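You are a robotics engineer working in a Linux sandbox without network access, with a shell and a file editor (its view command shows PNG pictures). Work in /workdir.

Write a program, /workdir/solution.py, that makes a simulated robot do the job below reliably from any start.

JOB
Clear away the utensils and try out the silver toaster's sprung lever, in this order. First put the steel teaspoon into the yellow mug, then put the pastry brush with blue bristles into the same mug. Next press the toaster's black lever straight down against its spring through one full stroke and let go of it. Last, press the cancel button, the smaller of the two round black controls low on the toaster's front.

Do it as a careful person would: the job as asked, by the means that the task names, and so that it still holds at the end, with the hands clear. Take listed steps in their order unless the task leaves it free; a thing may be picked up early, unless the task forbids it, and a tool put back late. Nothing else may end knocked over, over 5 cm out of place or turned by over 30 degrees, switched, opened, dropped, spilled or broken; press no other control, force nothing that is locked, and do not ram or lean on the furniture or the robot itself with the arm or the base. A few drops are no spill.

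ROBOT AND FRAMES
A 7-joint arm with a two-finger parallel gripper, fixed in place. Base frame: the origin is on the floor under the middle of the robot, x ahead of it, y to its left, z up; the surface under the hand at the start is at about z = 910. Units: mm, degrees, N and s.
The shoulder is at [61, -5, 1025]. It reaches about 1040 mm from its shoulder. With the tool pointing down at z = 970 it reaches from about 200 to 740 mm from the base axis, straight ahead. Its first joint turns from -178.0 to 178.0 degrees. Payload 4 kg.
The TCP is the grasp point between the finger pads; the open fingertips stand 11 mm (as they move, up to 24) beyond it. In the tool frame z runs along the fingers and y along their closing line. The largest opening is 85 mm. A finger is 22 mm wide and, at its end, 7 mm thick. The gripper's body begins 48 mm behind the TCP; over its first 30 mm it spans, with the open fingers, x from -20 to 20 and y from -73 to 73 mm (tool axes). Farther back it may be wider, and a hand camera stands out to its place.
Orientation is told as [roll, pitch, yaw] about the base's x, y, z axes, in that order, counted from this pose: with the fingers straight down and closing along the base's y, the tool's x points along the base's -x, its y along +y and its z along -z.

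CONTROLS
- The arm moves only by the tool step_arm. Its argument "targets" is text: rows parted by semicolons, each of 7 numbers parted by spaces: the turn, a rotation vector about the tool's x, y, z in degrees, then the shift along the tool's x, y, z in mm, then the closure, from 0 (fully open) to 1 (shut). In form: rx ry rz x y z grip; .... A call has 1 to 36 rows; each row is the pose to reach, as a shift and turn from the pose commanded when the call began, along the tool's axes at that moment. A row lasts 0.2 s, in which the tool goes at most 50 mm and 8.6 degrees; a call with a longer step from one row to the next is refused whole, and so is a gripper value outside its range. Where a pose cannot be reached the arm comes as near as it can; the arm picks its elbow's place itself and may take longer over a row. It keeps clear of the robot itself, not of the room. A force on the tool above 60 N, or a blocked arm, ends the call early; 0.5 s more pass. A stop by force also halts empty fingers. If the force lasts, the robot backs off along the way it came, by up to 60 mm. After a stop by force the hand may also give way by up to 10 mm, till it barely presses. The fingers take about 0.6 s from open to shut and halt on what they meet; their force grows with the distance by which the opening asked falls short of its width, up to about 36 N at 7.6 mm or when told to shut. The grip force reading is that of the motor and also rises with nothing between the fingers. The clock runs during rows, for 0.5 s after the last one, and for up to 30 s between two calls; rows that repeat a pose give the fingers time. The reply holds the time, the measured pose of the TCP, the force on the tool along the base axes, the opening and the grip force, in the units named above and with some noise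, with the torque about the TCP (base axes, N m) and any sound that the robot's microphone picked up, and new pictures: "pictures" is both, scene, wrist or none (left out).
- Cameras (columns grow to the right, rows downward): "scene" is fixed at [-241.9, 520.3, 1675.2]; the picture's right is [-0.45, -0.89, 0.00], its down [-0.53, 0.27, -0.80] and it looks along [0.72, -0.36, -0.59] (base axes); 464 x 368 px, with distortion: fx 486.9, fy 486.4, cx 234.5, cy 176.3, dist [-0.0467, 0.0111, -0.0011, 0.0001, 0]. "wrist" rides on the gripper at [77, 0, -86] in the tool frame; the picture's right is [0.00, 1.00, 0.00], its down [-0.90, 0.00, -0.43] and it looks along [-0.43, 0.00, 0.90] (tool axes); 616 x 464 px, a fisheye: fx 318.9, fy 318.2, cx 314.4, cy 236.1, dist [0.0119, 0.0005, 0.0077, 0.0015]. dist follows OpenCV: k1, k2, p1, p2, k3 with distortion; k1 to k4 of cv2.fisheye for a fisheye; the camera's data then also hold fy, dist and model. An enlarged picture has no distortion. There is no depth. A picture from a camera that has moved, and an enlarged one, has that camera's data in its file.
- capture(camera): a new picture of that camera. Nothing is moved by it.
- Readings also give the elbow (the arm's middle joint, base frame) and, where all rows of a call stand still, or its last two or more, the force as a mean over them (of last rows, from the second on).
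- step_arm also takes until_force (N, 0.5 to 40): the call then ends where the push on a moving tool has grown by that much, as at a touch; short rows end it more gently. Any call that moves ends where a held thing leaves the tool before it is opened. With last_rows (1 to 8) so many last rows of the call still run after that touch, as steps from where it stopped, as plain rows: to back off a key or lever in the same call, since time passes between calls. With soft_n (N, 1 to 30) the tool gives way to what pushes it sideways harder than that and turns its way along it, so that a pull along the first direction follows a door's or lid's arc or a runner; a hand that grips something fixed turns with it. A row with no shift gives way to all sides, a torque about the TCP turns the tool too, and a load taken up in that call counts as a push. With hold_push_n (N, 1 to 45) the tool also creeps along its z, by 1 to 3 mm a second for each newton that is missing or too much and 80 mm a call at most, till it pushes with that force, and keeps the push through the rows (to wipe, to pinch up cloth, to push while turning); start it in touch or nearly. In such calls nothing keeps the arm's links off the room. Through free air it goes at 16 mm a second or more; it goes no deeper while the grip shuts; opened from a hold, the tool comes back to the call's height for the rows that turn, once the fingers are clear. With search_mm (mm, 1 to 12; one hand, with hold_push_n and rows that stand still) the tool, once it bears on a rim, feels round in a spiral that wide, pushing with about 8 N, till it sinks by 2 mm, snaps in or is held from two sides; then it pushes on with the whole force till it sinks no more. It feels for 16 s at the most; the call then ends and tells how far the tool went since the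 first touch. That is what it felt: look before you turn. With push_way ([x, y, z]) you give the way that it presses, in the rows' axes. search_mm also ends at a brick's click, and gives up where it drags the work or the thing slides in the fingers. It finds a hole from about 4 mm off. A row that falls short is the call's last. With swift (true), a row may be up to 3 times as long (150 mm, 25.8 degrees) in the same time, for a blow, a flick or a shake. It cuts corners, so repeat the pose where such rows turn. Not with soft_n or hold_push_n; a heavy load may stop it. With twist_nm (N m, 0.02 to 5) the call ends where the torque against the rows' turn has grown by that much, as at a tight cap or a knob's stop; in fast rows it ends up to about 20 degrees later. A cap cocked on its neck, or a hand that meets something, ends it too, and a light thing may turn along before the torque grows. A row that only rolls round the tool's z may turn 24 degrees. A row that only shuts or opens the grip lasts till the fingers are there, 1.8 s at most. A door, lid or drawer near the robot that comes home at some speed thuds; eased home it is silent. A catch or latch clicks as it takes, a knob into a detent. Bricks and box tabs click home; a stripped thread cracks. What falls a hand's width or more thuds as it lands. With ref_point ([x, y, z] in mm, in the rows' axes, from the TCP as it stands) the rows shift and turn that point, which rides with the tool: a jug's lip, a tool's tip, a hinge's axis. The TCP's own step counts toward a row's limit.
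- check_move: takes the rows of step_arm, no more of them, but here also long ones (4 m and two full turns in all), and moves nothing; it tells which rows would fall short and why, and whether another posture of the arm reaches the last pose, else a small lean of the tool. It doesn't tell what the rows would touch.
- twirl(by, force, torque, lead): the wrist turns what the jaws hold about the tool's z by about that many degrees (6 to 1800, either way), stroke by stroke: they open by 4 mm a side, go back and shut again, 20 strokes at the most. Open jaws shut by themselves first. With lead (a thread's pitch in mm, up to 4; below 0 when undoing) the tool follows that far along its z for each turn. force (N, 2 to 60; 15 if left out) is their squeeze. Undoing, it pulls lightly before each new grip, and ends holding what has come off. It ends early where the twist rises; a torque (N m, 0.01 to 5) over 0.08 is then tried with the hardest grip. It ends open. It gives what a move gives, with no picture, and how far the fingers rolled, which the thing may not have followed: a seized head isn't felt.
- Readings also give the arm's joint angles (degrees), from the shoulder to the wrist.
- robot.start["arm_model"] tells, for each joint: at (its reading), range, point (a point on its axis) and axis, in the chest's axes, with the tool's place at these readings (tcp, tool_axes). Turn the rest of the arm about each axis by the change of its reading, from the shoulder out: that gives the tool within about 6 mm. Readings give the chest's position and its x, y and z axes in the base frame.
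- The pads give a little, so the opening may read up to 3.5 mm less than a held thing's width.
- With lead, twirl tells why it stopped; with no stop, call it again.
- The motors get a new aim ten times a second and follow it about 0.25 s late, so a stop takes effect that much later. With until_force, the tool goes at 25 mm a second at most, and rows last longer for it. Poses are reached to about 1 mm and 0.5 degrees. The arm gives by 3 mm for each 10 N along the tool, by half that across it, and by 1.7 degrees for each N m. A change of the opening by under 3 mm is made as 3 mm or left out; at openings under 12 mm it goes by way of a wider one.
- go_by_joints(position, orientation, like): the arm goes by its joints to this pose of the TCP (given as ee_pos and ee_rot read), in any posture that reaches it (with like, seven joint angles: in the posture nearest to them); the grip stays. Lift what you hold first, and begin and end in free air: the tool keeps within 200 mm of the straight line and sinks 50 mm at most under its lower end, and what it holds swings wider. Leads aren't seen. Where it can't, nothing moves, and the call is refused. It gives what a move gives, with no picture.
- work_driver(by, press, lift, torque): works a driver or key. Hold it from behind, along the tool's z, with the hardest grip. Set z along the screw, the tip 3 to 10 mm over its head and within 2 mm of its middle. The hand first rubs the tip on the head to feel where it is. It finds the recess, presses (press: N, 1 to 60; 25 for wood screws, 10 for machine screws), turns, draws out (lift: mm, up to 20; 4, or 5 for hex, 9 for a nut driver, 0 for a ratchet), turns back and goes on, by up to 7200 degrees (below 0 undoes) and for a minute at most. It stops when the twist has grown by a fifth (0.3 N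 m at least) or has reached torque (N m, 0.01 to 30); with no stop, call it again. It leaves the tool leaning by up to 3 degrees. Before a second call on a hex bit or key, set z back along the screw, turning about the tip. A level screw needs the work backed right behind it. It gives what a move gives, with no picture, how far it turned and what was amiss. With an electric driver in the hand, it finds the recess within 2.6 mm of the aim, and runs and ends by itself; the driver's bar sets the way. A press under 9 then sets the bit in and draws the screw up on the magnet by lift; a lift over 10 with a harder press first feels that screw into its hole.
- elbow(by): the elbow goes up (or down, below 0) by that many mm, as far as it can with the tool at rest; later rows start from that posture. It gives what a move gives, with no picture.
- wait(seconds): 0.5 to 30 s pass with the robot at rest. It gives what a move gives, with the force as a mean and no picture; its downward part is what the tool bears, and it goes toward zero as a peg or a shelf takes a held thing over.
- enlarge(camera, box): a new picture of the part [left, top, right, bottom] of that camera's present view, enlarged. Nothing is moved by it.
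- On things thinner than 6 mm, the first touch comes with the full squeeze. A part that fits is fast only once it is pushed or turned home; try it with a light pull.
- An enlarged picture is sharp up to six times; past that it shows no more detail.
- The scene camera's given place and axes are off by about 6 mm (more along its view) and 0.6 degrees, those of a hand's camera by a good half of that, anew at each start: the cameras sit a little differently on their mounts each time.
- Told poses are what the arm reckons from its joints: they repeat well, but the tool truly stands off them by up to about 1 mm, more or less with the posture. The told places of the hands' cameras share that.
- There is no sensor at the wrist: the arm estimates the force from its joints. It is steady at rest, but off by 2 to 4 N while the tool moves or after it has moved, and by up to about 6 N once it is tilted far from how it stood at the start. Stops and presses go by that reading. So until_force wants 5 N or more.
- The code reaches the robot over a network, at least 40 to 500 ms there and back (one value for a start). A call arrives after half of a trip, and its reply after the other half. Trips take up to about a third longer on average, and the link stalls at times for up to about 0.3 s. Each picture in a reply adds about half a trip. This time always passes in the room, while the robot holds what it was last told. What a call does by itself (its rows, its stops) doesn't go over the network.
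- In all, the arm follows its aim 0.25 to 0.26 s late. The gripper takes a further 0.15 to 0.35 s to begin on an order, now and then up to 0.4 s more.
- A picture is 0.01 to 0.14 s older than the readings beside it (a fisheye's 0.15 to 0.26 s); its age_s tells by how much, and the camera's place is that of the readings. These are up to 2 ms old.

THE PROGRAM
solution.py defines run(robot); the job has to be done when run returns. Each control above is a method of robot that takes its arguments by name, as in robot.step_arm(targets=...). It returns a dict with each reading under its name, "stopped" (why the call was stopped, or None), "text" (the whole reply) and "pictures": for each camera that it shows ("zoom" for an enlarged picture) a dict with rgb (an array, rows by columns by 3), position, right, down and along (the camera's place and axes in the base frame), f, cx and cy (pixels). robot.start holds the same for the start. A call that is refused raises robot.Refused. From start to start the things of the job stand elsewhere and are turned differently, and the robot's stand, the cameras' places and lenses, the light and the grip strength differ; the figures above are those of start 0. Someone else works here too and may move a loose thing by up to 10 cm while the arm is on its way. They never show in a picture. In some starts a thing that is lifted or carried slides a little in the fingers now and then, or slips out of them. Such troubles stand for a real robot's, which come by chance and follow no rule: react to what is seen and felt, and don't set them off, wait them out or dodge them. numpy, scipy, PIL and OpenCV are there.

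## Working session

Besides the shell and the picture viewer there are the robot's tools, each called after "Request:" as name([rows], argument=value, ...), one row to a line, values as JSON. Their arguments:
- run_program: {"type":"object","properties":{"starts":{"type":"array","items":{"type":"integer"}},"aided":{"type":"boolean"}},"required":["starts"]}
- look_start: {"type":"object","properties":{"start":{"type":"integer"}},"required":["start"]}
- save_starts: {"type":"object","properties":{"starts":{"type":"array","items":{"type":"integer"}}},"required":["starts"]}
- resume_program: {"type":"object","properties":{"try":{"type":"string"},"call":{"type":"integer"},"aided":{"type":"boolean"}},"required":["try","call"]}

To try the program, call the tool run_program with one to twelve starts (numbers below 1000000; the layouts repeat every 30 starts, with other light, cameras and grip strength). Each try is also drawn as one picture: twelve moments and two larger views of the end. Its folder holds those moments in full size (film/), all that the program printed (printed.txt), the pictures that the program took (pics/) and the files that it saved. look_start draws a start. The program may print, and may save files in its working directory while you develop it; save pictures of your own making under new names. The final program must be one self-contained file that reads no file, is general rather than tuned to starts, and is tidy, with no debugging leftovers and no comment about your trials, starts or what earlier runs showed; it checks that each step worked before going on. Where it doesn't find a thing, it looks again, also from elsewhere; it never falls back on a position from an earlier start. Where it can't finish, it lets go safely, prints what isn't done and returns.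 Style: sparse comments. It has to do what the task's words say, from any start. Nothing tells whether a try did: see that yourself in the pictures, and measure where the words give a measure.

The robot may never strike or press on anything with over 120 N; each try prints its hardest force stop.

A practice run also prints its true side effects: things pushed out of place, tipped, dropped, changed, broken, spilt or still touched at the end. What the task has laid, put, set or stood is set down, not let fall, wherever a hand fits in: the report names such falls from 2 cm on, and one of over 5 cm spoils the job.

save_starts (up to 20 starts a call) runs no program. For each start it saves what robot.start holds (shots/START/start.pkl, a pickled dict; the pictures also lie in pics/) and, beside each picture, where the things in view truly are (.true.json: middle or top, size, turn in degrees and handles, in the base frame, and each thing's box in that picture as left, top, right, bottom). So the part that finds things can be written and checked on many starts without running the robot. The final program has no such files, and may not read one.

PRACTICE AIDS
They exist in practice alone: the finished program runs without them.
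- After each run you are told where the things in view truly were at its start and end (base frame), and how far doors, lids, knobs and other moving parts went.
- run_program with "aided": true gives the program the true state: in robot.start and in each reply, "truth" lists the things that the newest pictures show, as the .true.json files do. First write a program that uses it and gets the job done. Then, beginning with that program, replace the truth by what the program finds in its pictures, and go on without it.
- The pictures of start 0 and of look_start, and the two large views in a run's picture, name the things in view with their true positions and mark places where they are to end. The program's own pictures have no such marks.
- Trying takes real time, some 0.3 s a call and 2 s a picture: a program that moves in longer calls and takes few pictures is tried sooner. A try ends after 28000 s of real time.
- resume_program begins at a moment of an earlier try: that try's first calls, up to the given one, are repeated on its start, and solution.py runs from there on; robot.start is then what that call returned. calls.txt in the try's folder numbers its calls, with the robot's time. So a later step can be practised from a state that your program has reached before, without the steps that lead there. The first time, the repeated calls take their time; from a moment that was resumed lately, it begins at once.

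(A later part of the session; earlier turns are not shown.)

```bash
cd /workdir && ls -la . dev runs && cat dev/p1_core.py
```

```text
.:
total 64
drwxr-xr-x  8 agent agent  4096 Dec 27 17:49 .
drwxr-xr-x 22 root  root   4096 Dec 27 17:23 ..
drwxr-xr-x  2 agent agent  4096 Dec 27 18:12 dev
drwxr-xr-x  2 agent agent  4096 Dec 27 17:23 pics
drwxr-xr-x 12 agent agent  4096 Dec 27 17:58 runs
drwxr-xr-x 42 agent agent  4096 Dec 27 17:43 shots
-rw-r--r--  1 agent agent 31570 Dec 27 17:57 solution.py
drwxr-xr-x  3 agent agent  4096 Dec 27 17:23 start0
drwxr-xr-x  2 agent agent  4096 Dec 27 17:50 view

dev:
total 64
drwxr-xr-x 2 agent agent  4096 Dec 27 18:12 .
drwxr-xr-x 8 agent agent  4096 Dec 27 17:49 ..
-rw-r--r-- 1 agent agent  3942 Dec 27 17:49 base.py
-rw-r--r-- 1 agent agent  1191 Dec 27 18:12 dbg.py
-rw-r--r-- 1 agent agent  9488 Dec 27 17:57 exp1.py
-rw-r--r-- 1 agent agent  1682 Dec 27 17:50 geo.py
-rw-r--r-- 1 agent agent   708 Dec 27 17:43 mont.py
-rw-r--r-- 1 agent agent 22082 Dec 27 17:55 p1_core.py
-rw-r--r-- 1 agent agent   528 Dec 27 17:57 pics.py

runs:
total 48
drwxr-xr-x 12 agent agent 4096 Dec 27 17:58 .
drwxr-xr-x  8 agent agent 4096 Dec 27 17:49 ..
drwxr-xr-x  3 agent agent 4096 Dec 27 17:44 003_start17
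drwxr-xr-x  4 agent agent 4096 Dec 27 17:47 004_start18
drwxr-xr-x  4 agent agent 4096 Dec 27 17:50 005_start18
drwxr-xr-x  4 agent agent 4096 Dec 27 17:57 006_start6
drwxr-xr-x  4 agent agent 4096 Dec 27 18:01 007_start1
drwxr-xr-x  4 agent agent 4096 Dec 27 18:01 007_start2
drwxr-xr-x  4 agent agent 4096 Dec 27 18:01 007_start21
drwxr-xr-x  4 agent agent 4096 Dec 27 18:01 007_start3
drwxr-xr-x  4 agent agent 4096 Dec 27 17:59 007_start4
drwxr-xr-x  4 agent agent 4096 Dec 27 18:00 007_start9
"""Puts a teaspoon and a pastry brush into a mug, then works a toaster's lever and cancel button.

A pose is (x, y, z, heading, tilt, bank): the hand camera's side of the tool faces `heading`,
and the fingers point away from straight down by `tilt` toward that side and `bank` to its left.
"""
from dataclasses import dataclass
from itertools import product

import cv2
import numpy as np
from scipy import ndimage, optimize
from scipy.spatial.transform import Rotation

UP = np.array([0.0, 0.0, 1.0])
NOMINAL_COUNTER = 910.0
MAX_OPENING = 85.0
FINGERTIP = 24.0

MUG_RADIUS, MUG_BORE, MUG_HEIGHT, MUG_FLOOR = 39.0, 35.0, 95.0, 8.0
KETTLE_RADIUS, KETTLE_HEIGHT = 130.0, 245.0

# Toaster frame: x from its middle toward its back, y to the left, z up from the counter.
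TOASTER_HALF = np.array([135.0, 85.0])
TOASTER_HEIGHT = 190.0
KNOB = np.array([-149.0, 0.0, 163.0])
KNOB_HALF = np.array([11.0, 16.0, 7.0])
LEVER_STROKE = 76.0
DIAL = np.array([-145.0, -30.0, 38.0])
BUTTON = np.array([-139.0, 30.0, 38.0])


@dataclass(frozen=True)
class Utensil:
    name: str
    length: float
    head_length: float
    head_width: float
    hold: float  # from the head's tip to where the handle is gripped
    handle_height: float
    opening: float
    gripped: tuple  # openings that mean the handle is held


SPOON = Utensil("teaspoon", 140.0, 45.0, 29.0, 112.0, 5.0, 32.0, (2.0, 14.0))
BRUSH = Utensil("pastry brush", 206.0, 58.0, 36.0, 132.0, 5.5, 42.0, (5.0, 26.0))


class Failure(Exception):
    """A step of the job cannot be finished."""


class Interrupted(Exception):
    """A move ended before its last pose."""


# ---------------------------------------------------------------- geometry

def unit(v):
    return v / np.linalg.norm(v, axis=-1, keepdims=True)


def level(heading):
    a = np.radians(heading)
    return np.stack([np.cos(a), np.sin(a), np.zeros_like(a)], -1)


def bearing(v):
    return np.degrees(np.arctan2(v[1], v[0]))


def wrap(angle):
    return (angle + 180.0) % 360.0 - 180.0


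def yaw_matrix(heading):
    return np.column_stack([level(heading), level(heading + 90.0), UP])


def tool_axes(pose):
    pose = np.asarray(pose, float)
    angles = pose[..., [3, 5, 4]].reshape(-1, 3) * [1, 1, -1]
    axes = Rotation.from_euler("ZXY", angles, degrees=True).as_matrix() * [1, -1, -1]
    return axes.reshape(pose.shape[:-1] + (3, 3))


def pose_with(point, target, heading, tilt, bank=0.0):
    """The pose that brings a point of the tool to the target."""
    pose = np.array([0.0, 0.0, 0.0, heading, tilt, bank])
    pose[:3] = target - tool_axes(pose) @ point
    return pose


def shifted(pose, by):
    return pose + np.r_[by, 0.0, 0.0, 0.0]


def subdivide(paths, steps):
    paths = np.asarray(paths, float)
    share = (np.arange(1, steps + 1) / steps)[:, None]
    between = paths[..., :-1, None, :] * (1 - share) + paths[..., 1:, None, :] * share
    return between.reshape(paths.shape[:-2] + (-1, paths.shape[-1]))


def box_distance(points, half, corner=0.0):
    over = np.abs(points) - (np.asarray(half) - corner)
    return np.linalg.norm(np.maximum(over, 0), axis=-1) + np.minimum(over.max(-1), 0) - corner


def rounded_edge(side, top, radius=0.0):
    side, top = side + radius, top + radius
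    return np.hypot(np.maximum(side, 0), np.maximum(top, 0)) + np.minimum(np.maximum(side, top), 0) - radius


def cylinder_distance(points, foot, radius, height):
    side = np.hypot(points[..., 0] - foot[0], points[..., 1] - foot[1]) - radius
    return rounded_edge(side, points[..., 2] - foot[2] - height)


def segment_distance(points, a, b):
    share = np.clip((points - a) @ (b - a) / ((b - a) @ (b - a)), 0, 1)
    return np.linalg.norm(points - a - share[..., None] * (b - a), axis=-1)


def beads(a, b, radius, spacing=1.3):
    """Spheres (x, y, z, radius) along a segment."""
    a, b = np.asarray(a, float), np.asarray(b, float)
    count = int(np.ceil(np.linalg.norm(b - a) / (spacing * radius))) + 1
    return np.column_stack([np.linspace(a, b, count), np.full(count, radius)])


def fingertip(opening):
    return FINGERTIP - 13.0 * (opening / MAX_OPENING) ** 4


def finger_spheres(opening):
    half, tip = opening / 2, fingertip(opening)
    parts = []
    for side, edge in product((-1, 1), (-1, 1)):
        pad, back = (7.5 * edge, side * (half + 3.5)), (4.0 * edge, side * (half + 7.0))
        parts += [beads((*pad, tip - 3.5), (*pad, tip - 10), 3.5, 2.0),
                  beads((*back, tip - 14), (*back, tip - 32), 7.0)]
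    return np.vstack(parts)


def hand_spheres(opening):
    half, tip = opening / 2, fingertip(opening)
    parts = [beads((0, 0, -118), (0, 0, -260), 40, 0.7), [[0, 0, -310, 58]],
             beads((-42, 0, -95), (-42, 0, -110), 19), [[85, 0, -99, 22], [55, 0, -115, 14]],
             beads((60, -32, -152), (60, 32, -152), 21)]
    for side in (-1, 1):
        knuckle = (0, side * (half + 20), tip - 50)
        parts += [[[0, side * (half + 8), tip - 50, 14]],
                  beads(knuckle, (0, side * (54 + 0.12 * opening), -62 - 0.3 * opening), 13),
                  beads((0, side * 22, -68), (0, side * 22, -92), 22)]
        parts += [[[edge * 10, side * (half + 8), tip - 62, 10]] for edge in (-1, 1)]
    return np.vstack(parts)


@dataclass
class Lie:
    """Where a utensil is: its head's tip and the direction from handle to head."""
    tip: np.ndarray
    axis: np.ndarray

    def back(self, distance):
        return self.tip - distance * self.axis

    def spheres(self, item):
        side = unit(np.cross(self.axis, UP if abs(self.axis[2]) < 0.999 else [1.0, 0, 0]))
        return utensil_spheres(item, self, side)


def utensil_spheres(item, lie, side):
    parts = [beads(lie.back(item.head_length), lie.back(item.length - 6), 6.0, 2.5)]
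    for edge in (-1, 1):
        offset = side * edge * (item.head_width / 2 - 6)
        parts.append(beads(lie.back(6) + offset, lie.back(item.head_length - 6) + offset, 6.0, 2.5))
    return np.vstack(parts)


class World:
    """What has been found so far, and how far points are from it."""

    def __init__(self):
        self.counter = NOMINAL_COUNTER
        self.toaster = None
        self.kettle = None
        self.mug = None
        self.mug_handle = 0.0
        self.lever_down = 0.0
        self.edges = {}
        self.lying = {}
        self.in_mug = {}

    def to_toaster(self, points):
        return (points - np.r_[self.toaster[:2], self.counter]) @ yaw_matrix(self.toaster[2])

    def from_toaster(self, points):
        return points @ yaw_matrix(self.toaster[2]).T + np.r_[self.toaster[:2], self.counter]

    def mug_foot(self):
        return np.r_[self.mug, self.counter]

    def inside_counter(self, points):
        gaps = [offset - points @ normal for normal, offset in self.edges.values()]
        return np.min(gaps, 0) if gaps else np.full(points.shape[:-1], 1e3)

    def distance(self, points, ignore=()):
        gaps = [np.full(points.shape[:-1], 1e3)]
        if "counter" not in ignore:
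            gaps.append(points[..., 2] - self.counter)
        for name, overhang in (("back", 0.0), ("left", 130.0), ("right", 130.0)):
            if name in self.edges:
                normal, offset = self.edges[name]
                gaps.append(offset + overhang - points @ normal)
        if self.kettle is not None:
            foot = np.r_[self.kettle, self.counter]
            gaps.append(cylinder_distance(points, foot, KETTLE_RADIUS, KETTLE_HEIGHT))
        if self.toaster is not None:
            local = self.to_toaster(points)
            if "toaster" not in ignore:
                side = box_distance(local[..., :2], TOASTER_HALF, 32.0)
                gaps.append(rounded_edge(side, local[..., 2] - TOASTER_HEIGHT, 12.0))
                gaps.append(np.linalg.norm(local - DIAL - [5, 0, 0], axis=-1) - 15.0)
            if "knob" not in ignore:
                swept = UP * self.lever_down / 2
                gaps.append(box_distance(local - KNOB + swept, KNOB_HALF + swept, 3.0))
        if self.mug is not None and "mug" not in ignore:
            foot = self.mug_foot()
            gaps.append(cylinder_distance(points, foot, MUG_RADIUS, MUG_HEIGHT))
            handle = (points - foot) @ yaw_matrix(self.mug_handle)
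            gaps.append(box_distance(handle - [56, 0, 52], (22, 9, 36), 8.0))
            for item, lie in self.in_mug.items():
                if item.name not in ignore:
                    gaps.append(segment_distance(points - foot, lie.tip, lie.back(item.length)) - 12.0)
        for item, lie in self.lying.items():
            if item.name not in ignore:
                gaps.append(segment_distance(points, lie.tip, lie.back(item.length)) - 10.0)
        return np.min(gaps, 0)

    def clearance(self, poses, spheres, ignore=()):
        poses = np.asarray(poses, float)
        points = poses[..., None, :3] + spheres[:, :3] @ np.swapaxes(tool_axes(poses), -1, -2)
        return (self.distance(points, ignore) - spheres[:, 3]).min(-1)


# ---------------------------------------------------------------- the arm

def measured_axes(reading):
    return Rotation.from_euler("xyz", reading["ee_rot"], degrees=True).as_matrix() * [-1, 1, -1]


class Kinematics:
    """Predicts, for many tool paths at once, how the joints would follow them."""

    def __init__(self, start):
        model = start["arm_model"]
        chest = np.array(start["chest axes"], float)
        self.zero = np.array(model["at"], float)
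        self.limit = np.array(model["range"], float)
        self.points = np.array(model["point"]) @ chest + start["chest position"]
        self.axes = unit(np.array(model["axis"]) @ chest)
        self.cross = np.array([np.cross(np.eye(3), axis) for axis in self.axes])
        self.tcp = np.array(start["ee_pos"], float)
        self.tool = measured_axes(start)

    def forward(self, joints):
        angle = np.radians(joints - self.zero)[..., None, None]
        turns = np.eye(3) + np.sin(angle) * self.cross + (1 - np.cos(angle)) * (self.cross @ self.cross)
        turn, shift = np.tile(np.eye(3), (len(joints), 1, 1)), np.zeros((len(joints), 3))
        points, axes = [], []
        for i in range(7):
            points.append(turn @ self.points[i] + shift)
            axes.append(turn @ self.axes[i])
            turn = turn @ turns[:, i]
            shift = points[-1] - turn @ self.points[i]
        return turn @ self.tcp + shift, turn @ self.tool, np.stack(points, 1), np.stack(axes, 1)

    def room(self, joints):
        return np.minimum(joints - self.limit[:, 0], self.limit[:, 1] - joints)

    def track(self, joints, paths, rounds=3):
        """Joint angles and the remaining miss (mm) at every pose of every path."""
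        joints = np.broadcast_to(joints, (len(paths), 7)).astype(float)
        wanted = tool_axes(paths)
        history, misses = [], []
        for t in range(paths.shape[1]):
            for k in range(rounds + 1):
                tcp, tool, points, axes = self.forward(joints)
                twist = Rotation.from_matrix(wanted[:, t] @ np.swapaxes(tool, 1, 2)).as_rotvec()
                error = np.hstack([(paths[:, t, :3] - tcp) / 300, twist])[..., None]
                if k == rounds:
                    break
                rows = np.concatenate([np.cross(axes, tcp[:, None] - points) / 300, axes], 2)
                jacobian = np.swapaxes(rows, 1, 2)
                inverse = rows @ np.linalg.inv(jacobian @ rows + 1e-3 * np.eye(6))
                crowding = np.clip(1 - self.room(joints) / 25, 0, 1)
                relief = (0.1 * (k == 0) * crowding * np.sign(self.limit.mean(1) - joints))[..., None]
                step = (relief + inverse @ (error - jacobian @ relief))[..., 0]
                step *= 0.35 / np.maximum(np.abs(step).max(1, keepdims=True), 0.35)
                joints = np.clip(joints + np.degrees(step), *self.limit.T)
            history.append(joints)
            misses.append(300 * np.linalg.norm(error[..., 0], axis=1))
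        return np.stack(history, 1), np.stack(misses, 1)

    def strain(self, joints, misses):
        """Cost per pose for nearing joint limits, a straight wrist or a miss."""
        crowding = np.clip(1 - self.room(joints) / [30, 30, 30, 20, 30, 14, 30], 0, 1)
        straight = np.clip(1 - np.abs(joints[..., 5]) / 25, 0, 1)
        return 3 * (crowding ** 2).sum(-1) + straight ** 2 + np.clip(misses - 3, 0, 40) / 2


class Arm:
    def __init__(self, robot):
        self.robot = robot
        self.reading = robot.start
        self.kinematics = Kinematics(robot.start)
        self.grip = 1 - min(self.width / MAX_OPENING, 1.0)
        axes = measured_axes(self.reading)
        tilt = np.degrees(np.arcsin(axes[2, 0]))
        self.pose = np.r_[self.position, bearing(axes[:, 0]), tilt, 0.0]

    @property
    def position(self):
        return np.array(self.reading["ee_pos"], float)

    @property
    def joints(self):
        return np.array(self.reading["joint angles"], float)

    @property
    def width(self):
        return self.reading["grip_width"]

    @property
    def force(self):
        return np.array(self.reading.get("mean force", self.reading["contact_force"]), float)

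    def to_base(self, point):
        return self.position + point @ measured_axes(self.reading).T

    def rows(self, poses):
        axes = measured_axes(self.reading)
        turns = Rotation.from_matrix(axes.T @ tool_axes(poses)).as_rotvec(degrees=True)
        table = np.column_stack([turns, (poses[:, :3] - self.position) @ axes, np.full(len(poses), self.grip)])
        return "; ".join(" ".join(f"{value:.3f}" for value in row) for row in table)

    def steps(self, waypoints, mm, degrees):
        poses, last = [], np.r_[self.position, self.pose[3:]]
        for pose in waypoints:
            change = pose - last
            turn = np.linalg.norm(change[3:]) * (1.2 if last[5] or pose[5] else 1.0)
            count = int(np.ceil(max(np.linalg.norm(change[:3]) / mm, turn / degrees, 1)))
            poses.append(subdivide([last, pose], count))
            last = pose
        return np.vstack(poses)

    def can_follow(self, waypoints):
        for mm, degrees in ((120, 30), (250, 60)):
            poses = self.steps(waypoints, mm, degrees)
            if len(poses) <= 36:
                break
        try:
            return "would fall short" not in self.robot.check_move(targets=self.rows(poses[:36]))
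        except self.robot.Refused:
            return False

    def send(self, poses, **options):
        self.reading = self.robot.step_arm(targets=self.rows(poses), **options)
        turns = Rotation.from_matrix(measured_axes(self.reading).T @ tool_axes(poses)).magnitude()
        misses = np.linalg.norm(poses[:, :3] - self.position, axis=1) + 200 * turns
        arrived = not self.reading["stopped"] and misses[-1] < 14
        self.pose = poses[-1].copy() if arrived else np.r_[self.position, poses[misses.argmin(), 3:]]
        return arrived

    def move(self, *waypoints, mm=35.0, degrees=6.5):
        poses = self.steps(waypoints, mm, degrees)
        for part in np.array_split(poses, int(np.ceil(len(poses) / 26))):
            if not self.send(part):
                raise Interrupted(self.reading["stopped"] or "the arm fell short")

    def feel(self, pose, newtons, mm):
        """Moves toward the pose until something pushes back; tells whether it did."""
        poses = self.steps([pose], mm, 3.0)
        for part in np.array_split(poses, int(np.ceil(len(poses) / 36))):
            if not self.send(part, until_force=newtons):
                return True
        return False

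    def rest(self, rows=3):
        pose = self.pose.copy()
        self.send(np.tile(np.r_[self.position, pose[3:]], (rows, 1)))
        self.pose = pose

    def open_to(self, opening):
        self.grip = 1 - opening / MAX_OPENING
        self.rest(4)


# ---------------------------------------------------------------- planning

@dataclass
class Plan:
    """Poses to pass once the first of them is reached, and how poor a choice they are."""
    poses: list
    cost: float
    note: object = None


def tightness(gap, wanted):
    """Cost of a clearance: none from the wanted one on, prohibitive at contact."""
    return 4 * np.clip(1 - gap / wanted, 0, None) ** 2 + 50 * (gap < 0.15 * wanted)


class Planner:
    def __init__(self, arm, world):
        self.arm, self.world = arm, world
        self.random = np.random.default_rng(0)

    def rank(self, plans):
        """Adds what each plan asks of the arm's joints, and sorts by cost."""
        plans = sorted((plan for plan in plans if plan.cost < 50), key=lambda plan: plan.cost)[:150]
        if not plans:
            return []
        kinematics = self.arm.kinematics
        paths = np.array([plan.poses for plan in plans])
        first = paths[:, 0]
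        facing = np.degrees(np.arctan2(first[:, 1], first[:, 0] - kinematics.points[0, 0]))
        home = np.column_stack([level(facing)[:, :2] * 400 + kinematics.points[0, :2],
                                np.full(len(first), 1150.0), facing, np.zeros((len(first), 2))])
        seed = np.tile([0.0, 13, 0, 78, 0, 89, 0], (len(first), 1))
        seed[:, 0] = facing
        best = np.full(len(plans), np.inf)
        for winding in (0.0, 360.0):
            turned = paths.copy()
            offset = wrap(first[:, 3] - facing)
            turned[..., 3] += (facing + offset - winding * np.sign(offset) - first[:, 3])[:, None]
            lead = subdivide(np.stack([home, turned[:, 0]], 1), 12)
            joints, misses = kinematics.track(seed, np.concatenate([lead, subdivide(turned, 2)], 1))
            best = np.minimum(best, kinematics.strain(joints, misses)[:, 11:].max(1))
        for plan, strain in zip(plans, best):
            plan.cost += strain
        return sorted(plans, key=lambda plan: plan.cost)

    def candidates(self, start, goal, count):
        """Routes of six poses: up, across by two free points, and down."""
        routes = np.tile(subdivide([start, goal], 3)[[0, 0, 0, 1, 2, 2]], (count, 1, 1))
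        routes[:, :2] = start
        draw = self.random
        spread = draw.uniform(0, 1, (count, 1)) ** 1.5
        spread[0] = 0
        low = min(start[2], goal[2])
        height = np.where(spread > 0, draw.uniform(low, max(low + 40, self.world.counter + 330), (count, 1)), 0)
        routes[:, 2:4, :2] += spread[..., None] * (draw.normal(0, 110, (count, 1, 2)) + draw.normal(0, 70, (count, 2, 2)))
        routes[:, 2:4, 2] = np.maximum(routes[:, 2:4, 2] - 60 * spread, height)
        for end in (1, 4):
            routes[:, end, 2] += np.maximum(height[:, 0] - routes[:, end, 2], 0) * draw.uniform(0, 1, count)
        share = np.sort(np.clip([1 / 3, 2 / 3] + spread * draw.normal(0, 0.3, (count, 2)), 0, 1))
        routes[:, 2:4, 3] = start[3] + share * (goal[3] - start[3])
        routes[:, 2:4, 4] += spread * (draw.normal(0, 15, (count, 1)) - routes[:, 2:4, 4] * draw.uniform(0, 1, (count, 1)))
        return routes

    def route_cost(self, routes, spheres, load):
        world = self.world
        poses = np.concatenate([routes[:, :1], subdivide(routes, 6)], 1)
        gap = world.clearance(poses, spheres)
        travel = np.cumsum(np.linalg.norm(np.diff(poses, axis=1, prepend=poses[:, :1]) * [1, 1, 1, 2, 2, 2], axis=2), 1)
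        # Near either end no more room is asked for than that end itself has.
        wanted = np.minimum(gap[:, :1] + 0.2 * travel, gap[:, -1:] + 0.2 * (travel[:, -1:] - travel))
        shortfall = (np.minimum(wanted, 45.0) - gap).clip(0)
        blocked = (gap < np.minimum(wanted - 3, 14.0)).any(1)
        cost = travel[:, -1] / 600 + (shortfall.max(1) / 15) ** 2 + 100 * blocked
        if load is not None:
            points = poses[..., :3] + tool_axes(poses) @ load
            risk = (points[..., 2] - world.counter) / 150 + np.clip(1 - world.inside_counter(points) / 110, 0, 3) * 3
            risk += 2.0 * (box_distance(world.to_toaster(points)[..., :2], TOASTER_HALF) < 10)
            cost += (risk[:, 1:] * np.diff(travel, axis=1)).sum(1) / 600
        return cost

    def routes(self, plan, spheres, load, count):
        """Clear routes to the plan's first pose that the joints should manage, best first."""
        start, kinematics = self.arm.pose, self.arm.kinematics
        poses = np.array(plan.poses)
        turn = wrap(poses[0, 3] - start[3])
        paths, costs = [], []
        for change in (turn, turn - 360 * np.sign(turn)):
            turned = poses + [0, 0, 0, start[3] + change - poses[0, 3], 0, 0]
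            routes = self.candidates(start, turned[0], count)
            cost = self.route_cost(routes, spheres, load)
            for i in np.argsort(cost)[:count // 5]:
                if cost[i] < 100:
                    paths.append(np.vstack([routes[i], turned[1:]]))
                    costs.append(cost[i])
        if not paths:
            return []
        paths = np.array(paths)
        joints, misses = kinematics.track(self.arm.joints, subdivide(paths, 4))
        strain = kinematics.strain(joints, misses)
        costs = np.array(costs) + 0.5 * strain[:, 4:].max(1) + strain[:, 19:].max(1)
        return [paths[i] for i in np.argsort(costs) if misses[i].max() < 25]

    def reach(self, plans, opening, held=None, load=None):
        """Takes the arm to the first pose of the best plan that it can carry out."""
        spheres = np.vstack([hand_spheres(opening), [[0, side * (opening / 2 + 4), 8, 17] for side in (-1, 1)]])
        if held is not None:
            spheres = np.vstack([spheres, held])
        speed = dict(mm=35.0, degrees=6.5) if held is None else dict(mm=22.0, degrees=5.0)
        ranked = self.rank(plans)
        for count, tried in ((120, 6), (400, 14)):
            for plan in ranked[:tried]:
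                for path in self.routes(plan, spheres, load, count)[:3]:
                    if self.arm.can_follow(path[1:]):
                        self.arm.move(*path[1:6], **speed)
                        return Plan(list(path[5:]), plan.cost, plan.note)
        raise Failure("no clear way there")
```

```bash
cd /workdir && cat dev/exp1.py && cat dev/geo.py dev/mont.py dev/pics.py dev/dbg.py
```

```text
_LOG=open('log.txt','w',buffering=1)
import builtins
def print(*a): builtins.print(*a,file=_LOG)

def T(robot, name):
    r = robot.capture(camera='scene') if False else None
def truth(reading, name):
    for t in reading.get('truth', []):
        if t['name'] == name: return t
def brief(arm, tag='', item=None):
    r = arm.reading
    s = f"{tag} t={r['t']} {r['ee_pos']} pose={arm.pose[3:].round(0)} F={arm.force} w={r['grip_width']} gf={r['grip_force']} q={np.round(arm.joints).astype(int)} stop={(r['stopped'] or '')[:60]} {r.get('sound','')}"
    if item:
        t = truth(r, item.name)
        if t:
            c = (np.array(t['centre']) - arm.position) @ measured_axes(r); h = (np.array(t['handles'][0]) - arm.position) @ measured_axes(r)
            s += f" | c={t['centre']} yaw={t['yaw']} tilt={t['tilt']} z={t['foot_top_z']} tool c={c.round(0)} h={h.round(0)}"
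    print(s)
def true_lie(r, item):
    t = truth(r, item.name); ax = level(t['yaw'])
    if (np.array(t['centre']) - t['handles'][0]) @ ax < 0: ax = -ax
    return Lie(np.r_[t['centre'][:2], t['foot_top_z'][0] + item.handle_height] + ax * item.length / 2, ax)
def true_mug(r, w):
    t = truth(r, 'mug')
    if t: w.mug = (np.array(t['centre']) - 18.5 * level(t['yaw']))[:2]; w.mug_handle = t['yaw']
def true_world(r):
    w = World(); t = truth(r, 'toaster lever'); d = np.array(t['centre']) - t['handles'][0]
    yaw = bearing(d); w.toaster = np.r_[(np.array(t['handles'][0]) + 150 * level(yaw))[:2], yaw]
    w.kettle = w.from_toaster(np.array([5., -482, 0]))[:2]
    for n, a, o in (('back', 0, 248), ('left', 90, 345), ('front', 180, 358)):
        w.edges[n] = (level(yaw + a), o + level(yaw + a)[:2] @ w.toaster[:2])
    true_mug(r, w)
    for it in (SPOON, BRUSH): w.lying[it] = true_lie(r, it)
    return w

def grasp_pose(item, lie, tilt, gap):
    """fingertip's low corner `gap` above the support"""
    th = np.radians(tilt); h = item.handle_height - gap
    chord = min(h / max(abs(np.tan(th)), 1e-3), 22 / np.cos(th) - h * abs(np.tan(th)))
    sign = 1 if tilt >= 0 else -1
    corner = lie.back(item.hold) - UP * h - lie.axis * sign * (chord - h * abs(np.tan(th))) / 2
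    return pose_with(np.array([-11.0 * sign, 0, FINGERTIP]), corner, bearing(lie.axis), tilt)

def grasp_plans(w, item, lie):
    plans = []
    for tilt in (25, 18, 32, 10, 2):
        g = grasp_pose(item, lie, tilt, 1.0)
        poses = [shifted(g, UP * 90), g, shifted(g, UP * 50)]
        line = subdivide(poses[:2], 5)
        gap = min(w.clearance(line, hand_spheres(item.opening), (item.name,)).min(),
                  w.clearance(line, finger_spheres(item.opening), (item.name, 'counter', 'toaster')).min())
        plans.append(Plan(poses, abs(tilt - 25) / 12 + tightness(gap, 25)))
    return plans

def drop_plans(w, item, held):
    plans = []
    beta = np.degrees(np.arctan2(held.axis[0], held.axis[2]))
    foot = w.mug_foot()
    for heading, lean in product(range(0, 360, 15), (15,)):
        out = level(heading)
        tip = foot + UP * MUG_FLOOR + out * (-3 if item is SPOON else 14)
        end = pose_with(held.tip, tip, heading, lean - beta)
        entry = pose_with(held.tip, foot + UP * (MUG_HEIGHT + 35) + out * (0 if item is SPOON else 8), heading, lean - beta - 8)
        mid = pose_with(held.tip, foot + UP * (MUG_HEIGHT - 15) + out * (0 if item is SPOON else 10), heading, lean - beta - 8)
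        away = shifted(end, -tool_axes(end)[:, 2] * 60 + UP * 15)
        poses = [entry, mid, end, away]
        gap = w.clearance(subdivide(poses, 3), hand_spheres(item.opening), (SPOON.name,)).min()
        cost = tightness(gap, 25)
        if SPOON in w.in_mug: cost += 1.5 * (1 - unit(w.in_mug[SPOON].axis[:2]) @ out[:2])
        plans.append(Plan(poses, cost))
    return plans

def lead_point(axes, way):
    c = np.array([[x, y, FINGERTIP] for x in (-11., 11.) for y in (-6.5, 6.5)])
    d = c @ axes.T @ way; k = np.exp((d - d.max()) / 1.5)
    return k @ c / k.sum(), d.max()

def lever_plans(w):
    plans = []; yaw = w.toaster[2]; n = level(yaw)
    for off, tilt in product((0, -20, 20, -40, 40), (-15, -22, -30, 45)):
        heading = yaw + off + (180 if tilt < 0 else 0)
        axes = tool_axes([0, 0, 0, heading, tilt, 0])
        mid = np.array([0, 0, FINGERTIP])
        ahead = lead_point(axes, n)[1] - (axes @ mid) @ n
        below = lead_point(axes, -UP)[1] + (axes @ mid)[2]
        top = pose_with(mid, w.from_toaster(np.array([-135 - 6 - ahead, 0, KNOB[2] + 7 + below])), heading, tilt)
        poses = [shifted(top, UP * 30), top, shifted(top, -UP * LEVER_STROKE)]
        gap = w.clearance(subdivide(poses, 3), hand_spheres(0), ('knob',)).min()
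        plans.append(Plan(poses, abs(off) / 30 + (abs(tilt) - 15) / 15 + tightness(gap, 14)))
    return plans

def button_plans(w):
    plans = []; yaw = w.toaster[2]; n = level(yaw)
    for off, tilt in product((0, -15, -30, -45, 15), (-40, -48, -56, -64, 56, 64, 72)):
        heading = yaw + off + (180 if tilt < 0 else 0)
        axes = tool_axes([0, 0, 0, heading, tilt, 0])
        on = pose_with(lead_point(axes, n)[0], w.from_toaster(BUTTON), heading, tilt)
        poses = [shifted(on, -n * 25 - axes[:, 2] * 30), shifted(on, -n * 10), shifted(on, n * 2)]
        line = subdivide(poses, 3)
        gap = min(w.clearance(line, hand_spheres(0)).min(), w.clearance(line, finger_spheres(0), ('toaster',)).min())
        plans.append(Plan(poses, abs(off) / 30 + abs(abs(tilt) - 56) / 15 + tightness(gap, 16)))
    return plans

def run(robot):
    arm = Arm(robot); w = true_world(robot.start); pl = Planner(arm, w)
    def pic(cam='wrist'):
        r = robot.capture(camera=cam); arm.reading = dict(arm.reading, truth=r['truth']); return r
    for az, tilt, rad, z in ((-30, 28, 420, 1270), (5, 28, 420, 1270), (40, 28, 420, 1270), (40, 2, 370, 1240), (5, 2, 370, 1240), (-30, 2, 370, 1240)):
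        pose = np.r_[level(az)[:2] * rad + [60, 0], z, az, tilt, 0]
        if az == -30 and tilt == 28: pose[3] += 360 * round((arm.pose[3] - arm.joints[6] - pose[3]) / 360)
        else: pose[3] = arm.pose[3] + wrap(pose[3] - arm.pose[3])
        arm.move(pose); pic()
    brief(arm, 'surveyed')
    for item in (SPOON, BRUSH):
      for attempt in range(4):
       try:
        arm.open_to(item.opening); r = pic('scene'); w.lying[item] = true_lie(r, item); true_mug(r, w)
        for k in range(3):
            lie = w.lying[item]
            plan = pl.reach(grasp_plans(w, item, lie), item.opening)
            r = pic(); robot.enlarge(camera='wrist', box=[178, 60, 438, 360]); brief(arm, 'hover', item)
            w.lying[item] = true_lie(r, item)
            if np.linalg.norm(w.lying[item].tip - lie.tip) < 3: break
            print('MOVED', lie, w.lying[item])
        g = plan.poses[1]
        arm.move(shifted(g, UP * 6), mm=20); pic(); brief(arm, 'low', item)
        if item is SPOON:
            hit = arm.feel(shifted(g, -UP * 8), 5, 1.0); brief(arm, f'touch {hit} dz={arm.position[2]-g[2]:.1f}', item)
        arm.move(g); brief(arm, 'at')
        arm.open_to(0); brief(arm, 'shut', item)
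        del w.lying[item]
        axes = measured_axes(arm.reading); held = Lie((lie.tip - arm.position) @ axes, lie.axis @ axes)
        arm.move(plan.poses[2], mm=12); pic(); brief(arm, 'lifted', item)
        plan = pl.reach(drop_plans(w, item, held), 10, utensil_spheres(item, held, np.array([0, 1., 0])), held.back(item.length / 2))
        r = pic(); robot.enlarge(camera='wrist', box=[178, 0, 438, 300]); brief(arm, 'over', item)
        old = w.mug.copy(); true_mug(r, w)
        if np.linalg.norm(old - w.mug) > 3:
            print('MUG MOVED', old, w.mug)
            plan = pl.reach(drop_plans(w, item, held), 10, utensil_spheres(item, held, np.array([0, 1., 0])), held.back(item.length / 2))
            r = pic(); brief(arm, 'over', item)
        hit = arm.feel(plan.poses[1], 5, 5); brief(arm, f'mid {hit}', item)
        hit = arm.feel(shifted(plan.poses[2], UP * 10), 5, 4); brief(arm, f'near {hit}', item)
        hit = hit or arm.feel(shifted(plan.poses[2], -UP * 4), 5, 1.5); pic(); brief(arm, f'down {hit} dz={arm.position[2]-plan.poses[2][2]:.1f}', item)
        arm.open_to(item.opening); brief(arm, 'open', item)
        arm.move(plan.poses[3], mm=15); pic(); brief(arm, 'away', item)
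        a = tool_axes(plan.poses[2]); w.in_mug[item] = Lie(plan.poses[2][:3] + a @ held.tip - w.mug_foot(), unit(a @ held.axis + .15 * level(plan.poses[2][3])))
        print('mug', truth(arm.reading, 'mug'))
        break
       except Failure as e:
        print('FAIL',e); break
       except Interrupted as e:
        print('INTERRUPTED', e); pic('scene'); pic(); brief(arm, 'int', item)
    arm.open_to(0)
    plan = pl.reach(lever_plans(w), 0); pic(); brief(arm, 'lever')
    lv = lambda: (truth(arm.reading, 'toaster lever') or {}).get('now')
    for d in (0, 10, 30, 50, 65, 72, 76, 79):
        arm.move(shifted(plan.poses[1], -UP * d), mm=5); brief(arm, f'lever {d} {lv()}')
    arm.move(plan.poses[0], mm=10); pic(); brief(arm, f'up {lv()}')
    w.lever_down = LEVER_STROKE
    plan = pl.reach(button_plans(w), 0); pic(); brief(arm, f'button {lv()}')
    arm.move(plan.poses[1]); 
    hit = arm.feel(shifted(plan.poses[2], level(w.toaster[2]) * 5), 6, 1); pic(); brief(arm, f"press {hit} {lv()} {(truth(arm.reading, 'toaster cancel button') or {}).get('now')} {w.to_toaster(arm.position)-w.to_toaster(plan.poses[2][:3])}")
    arm.move(plan.poses[1], plan.poses[0]); pic(); brief(arm, f'end {lv()}')
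import numpy as np, cv2
def project(pic,P):
    d=np.asarray(P,float)-pic['position']
    x,y,z=d@pic['right'],d@pic['down'],d@pic['along']
    k=pic.get('dist')
    if pic.get('model')=='fisheye':
        r=np.hypot(x,y)+1e-9; t=np.arctan2(r,z); t2=t*t
        s=t*(1+t2*(k[0]+t2*(k[1]+t2*(k[2]+t2*k[3]))))/r
        u,v=x*s,y*s; bad=t>1.15
    else:
        bad=z<1; z=np.where(bad,1,z); u,v=x/z,y/z
        if k is not None:
            r2=u*u+v*v; bad=bad|(r2>1.2); s=1+r2*(k[0]+r2*(k[1]+r2*k[4]))
            u,v=u*s+2*k[2]*u*v+k[3]*(r2+2*u*u),v*s+k[2]*(r2+2*v*v)+2*k[3]*u*v
    return np.stack([np.where(bad,-1e4,pic['cx']+pic['f']*u),np.where(bad,-1e4,pic['cy']+pic.get('fy',pic['f'])*v)],-1)
def plane(pic,o,a,b,ra,rb,step,grid=None):
    A,Bm=np.meshgrid(np.arange(*ra,step),np.arange(*rb,step))
    P=np.array(o,float)+A[...,None]*np.array(a)+Bm[...,None]*np.array(b)
    uv=project(pic,P).astype(np.float32)
    im=cv2.remap(pic['rgb'][...,::-1].copy(),uv[...,0],uv[...,1],cv2.INTER_CUBIC)
    if grid:
        ov=im.copy()
        for t in np.arange(np.ceil(ra[0]/grid)*grid,ra[1],grid):
            c=int((t-ra[0])/step); cv2.line(ov,(c,0),(c,9999),(0,255,0),1)
        for t in np.arange(np.ceil(rb[0]/grid)*grid,rb[1],grid):
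            c=int((t-rb[0])/step); cv2.line(ov,(0,c),(9999,c),(0,255,0),1)
        im=cv2.addWeighted(im,.75,ov,.25,0)
        for t in np.arange(np.ceil(ra[0]/grid)*grid,ra[1],grid):
            c=int((t-ra[0])/step); cv2.putText(im,str(int(t)),(c-8,10),0,.33,(0,0,255),1)
        for t in np.arange(np.ceil(rb[0]/grid)*grid,rb[1],grid):
            c=int((t-rb[0])/step); cv2.putText(im,str(int(t)),(0,c+3),0,.33,(0,0,255),1)
    return im
import pickle,sys,cv2,numpy as np
def load(s): return pickle.load(open(f'/workdir/shots/{s}/start.pkl','rb'))
def mont(ims,cols):
    h=max(i.shape[0] for i in ims);w=max(i.shape[1] for i in ims)
    rows=(len(ims)+cols-1)//cols
    M=np.zeros((rows*h,cols*w,3),np.uint8)
    for k,i in enumerate(ims): M[k//cols*h:k//cols*h+i.shape[0],k%cols*w:k%cols*w+i.shape[1]]=i
    return M
if __name__=='__main__':
    cam=sys.argv[1];a,b=int(sys.argv[2]),int(sys.argv[3])
    ims=[]
    for s in range(a,b):
        im=load(s)['pictures'][cam]['rgb'][...,::-1].copy()
        cv2.putText(im,str(s),(5,20),0,0.7,(0,0,255),2);ims.append(im)
    cv2.imwrite(f'/workdir/view/m_{cam}_{a}.png',mont(ims,int(sys.argv[4])))
import sys,cv2,glob,os
sys.path.insert(0,'/workdir/dev')
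from mont import mont
d=glob.glob(f'/workdir/runs/{int(sys.argv[1]):03d}_*')[0]; cols=int(sys.argv[2]); sc=float(sys.argv[3]); ims=[]
for n in sys.argv[4:]:
    for f in sorted(glob.glob(f'{d}/pics/{int(n):03d}_*.png')):
        im=cv2.imread(f); k=sc*464/im.shape[0]; im=cv2.resize(im,None,fx=k,fy=k,interpolation=cv2.INTER_AREA)
        cv2.putText(im,os.path.basename(f)[:-4],(5,14),0,.45,(0,0,255),1); ims.append(im)
cv2.imwrite('/workdir/view/a.png',mont(ims,cols))
import sys,time,pickle,json; sys.path.insert(0,'/workdir')
import os; os.chdir('/tmp')
from solution import *
from builtins import print
def setup(n):
    s=pickle.load(open(f'/workdir/shots/{n}/start.pkl','rb'))
    s['truth']=json.load(open(f'/workdir/shots/{n}/pics/000_scene.true.json'))['things']
    class R: start=s
    arm=Arm(R); w=true_world(s); return arm,w,Planner(arm,w)
import re
for n,tag,item in ((1,'away',BRUSH),(2,'away',BRUSH),(9,'surveyed',SPOON)):
    l=[x for x in open(f'/workdir/runs/007_start{n}/log.txt') if x.startswith(tag)][0]
    g=[np.array(x.replace(',',' ').split(),float) for x in re.findall(r'\[([^\]]*)\]',l)]
    arm,w,pl=setup(n); arm.pose=np.r_[g[0],g[1]]; arm.reading=dict(arm.reading,**{'joint angles':g[3],'ee_pos':g[0]})
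    if item is BRUSH: del w.lying[SPOON]
    p=pl.rank(grasp_plans(w,item,w.lying[item])); print(n,[(round(x.cost,1),x.poses[1][3:5].round().tolist()) for x in p[:7]])
    for x in p[:2]:
        r=pl.routes(x,hand_spheres(30),None,120); print(len(r))
        if r:
            print(r[0].round().astype(int).tolist()); j,m=arm.kinematics.track(arm.joints,subdivide(r[0][None],4)); print(j[0,::3].round().astype(int),m.max())
```

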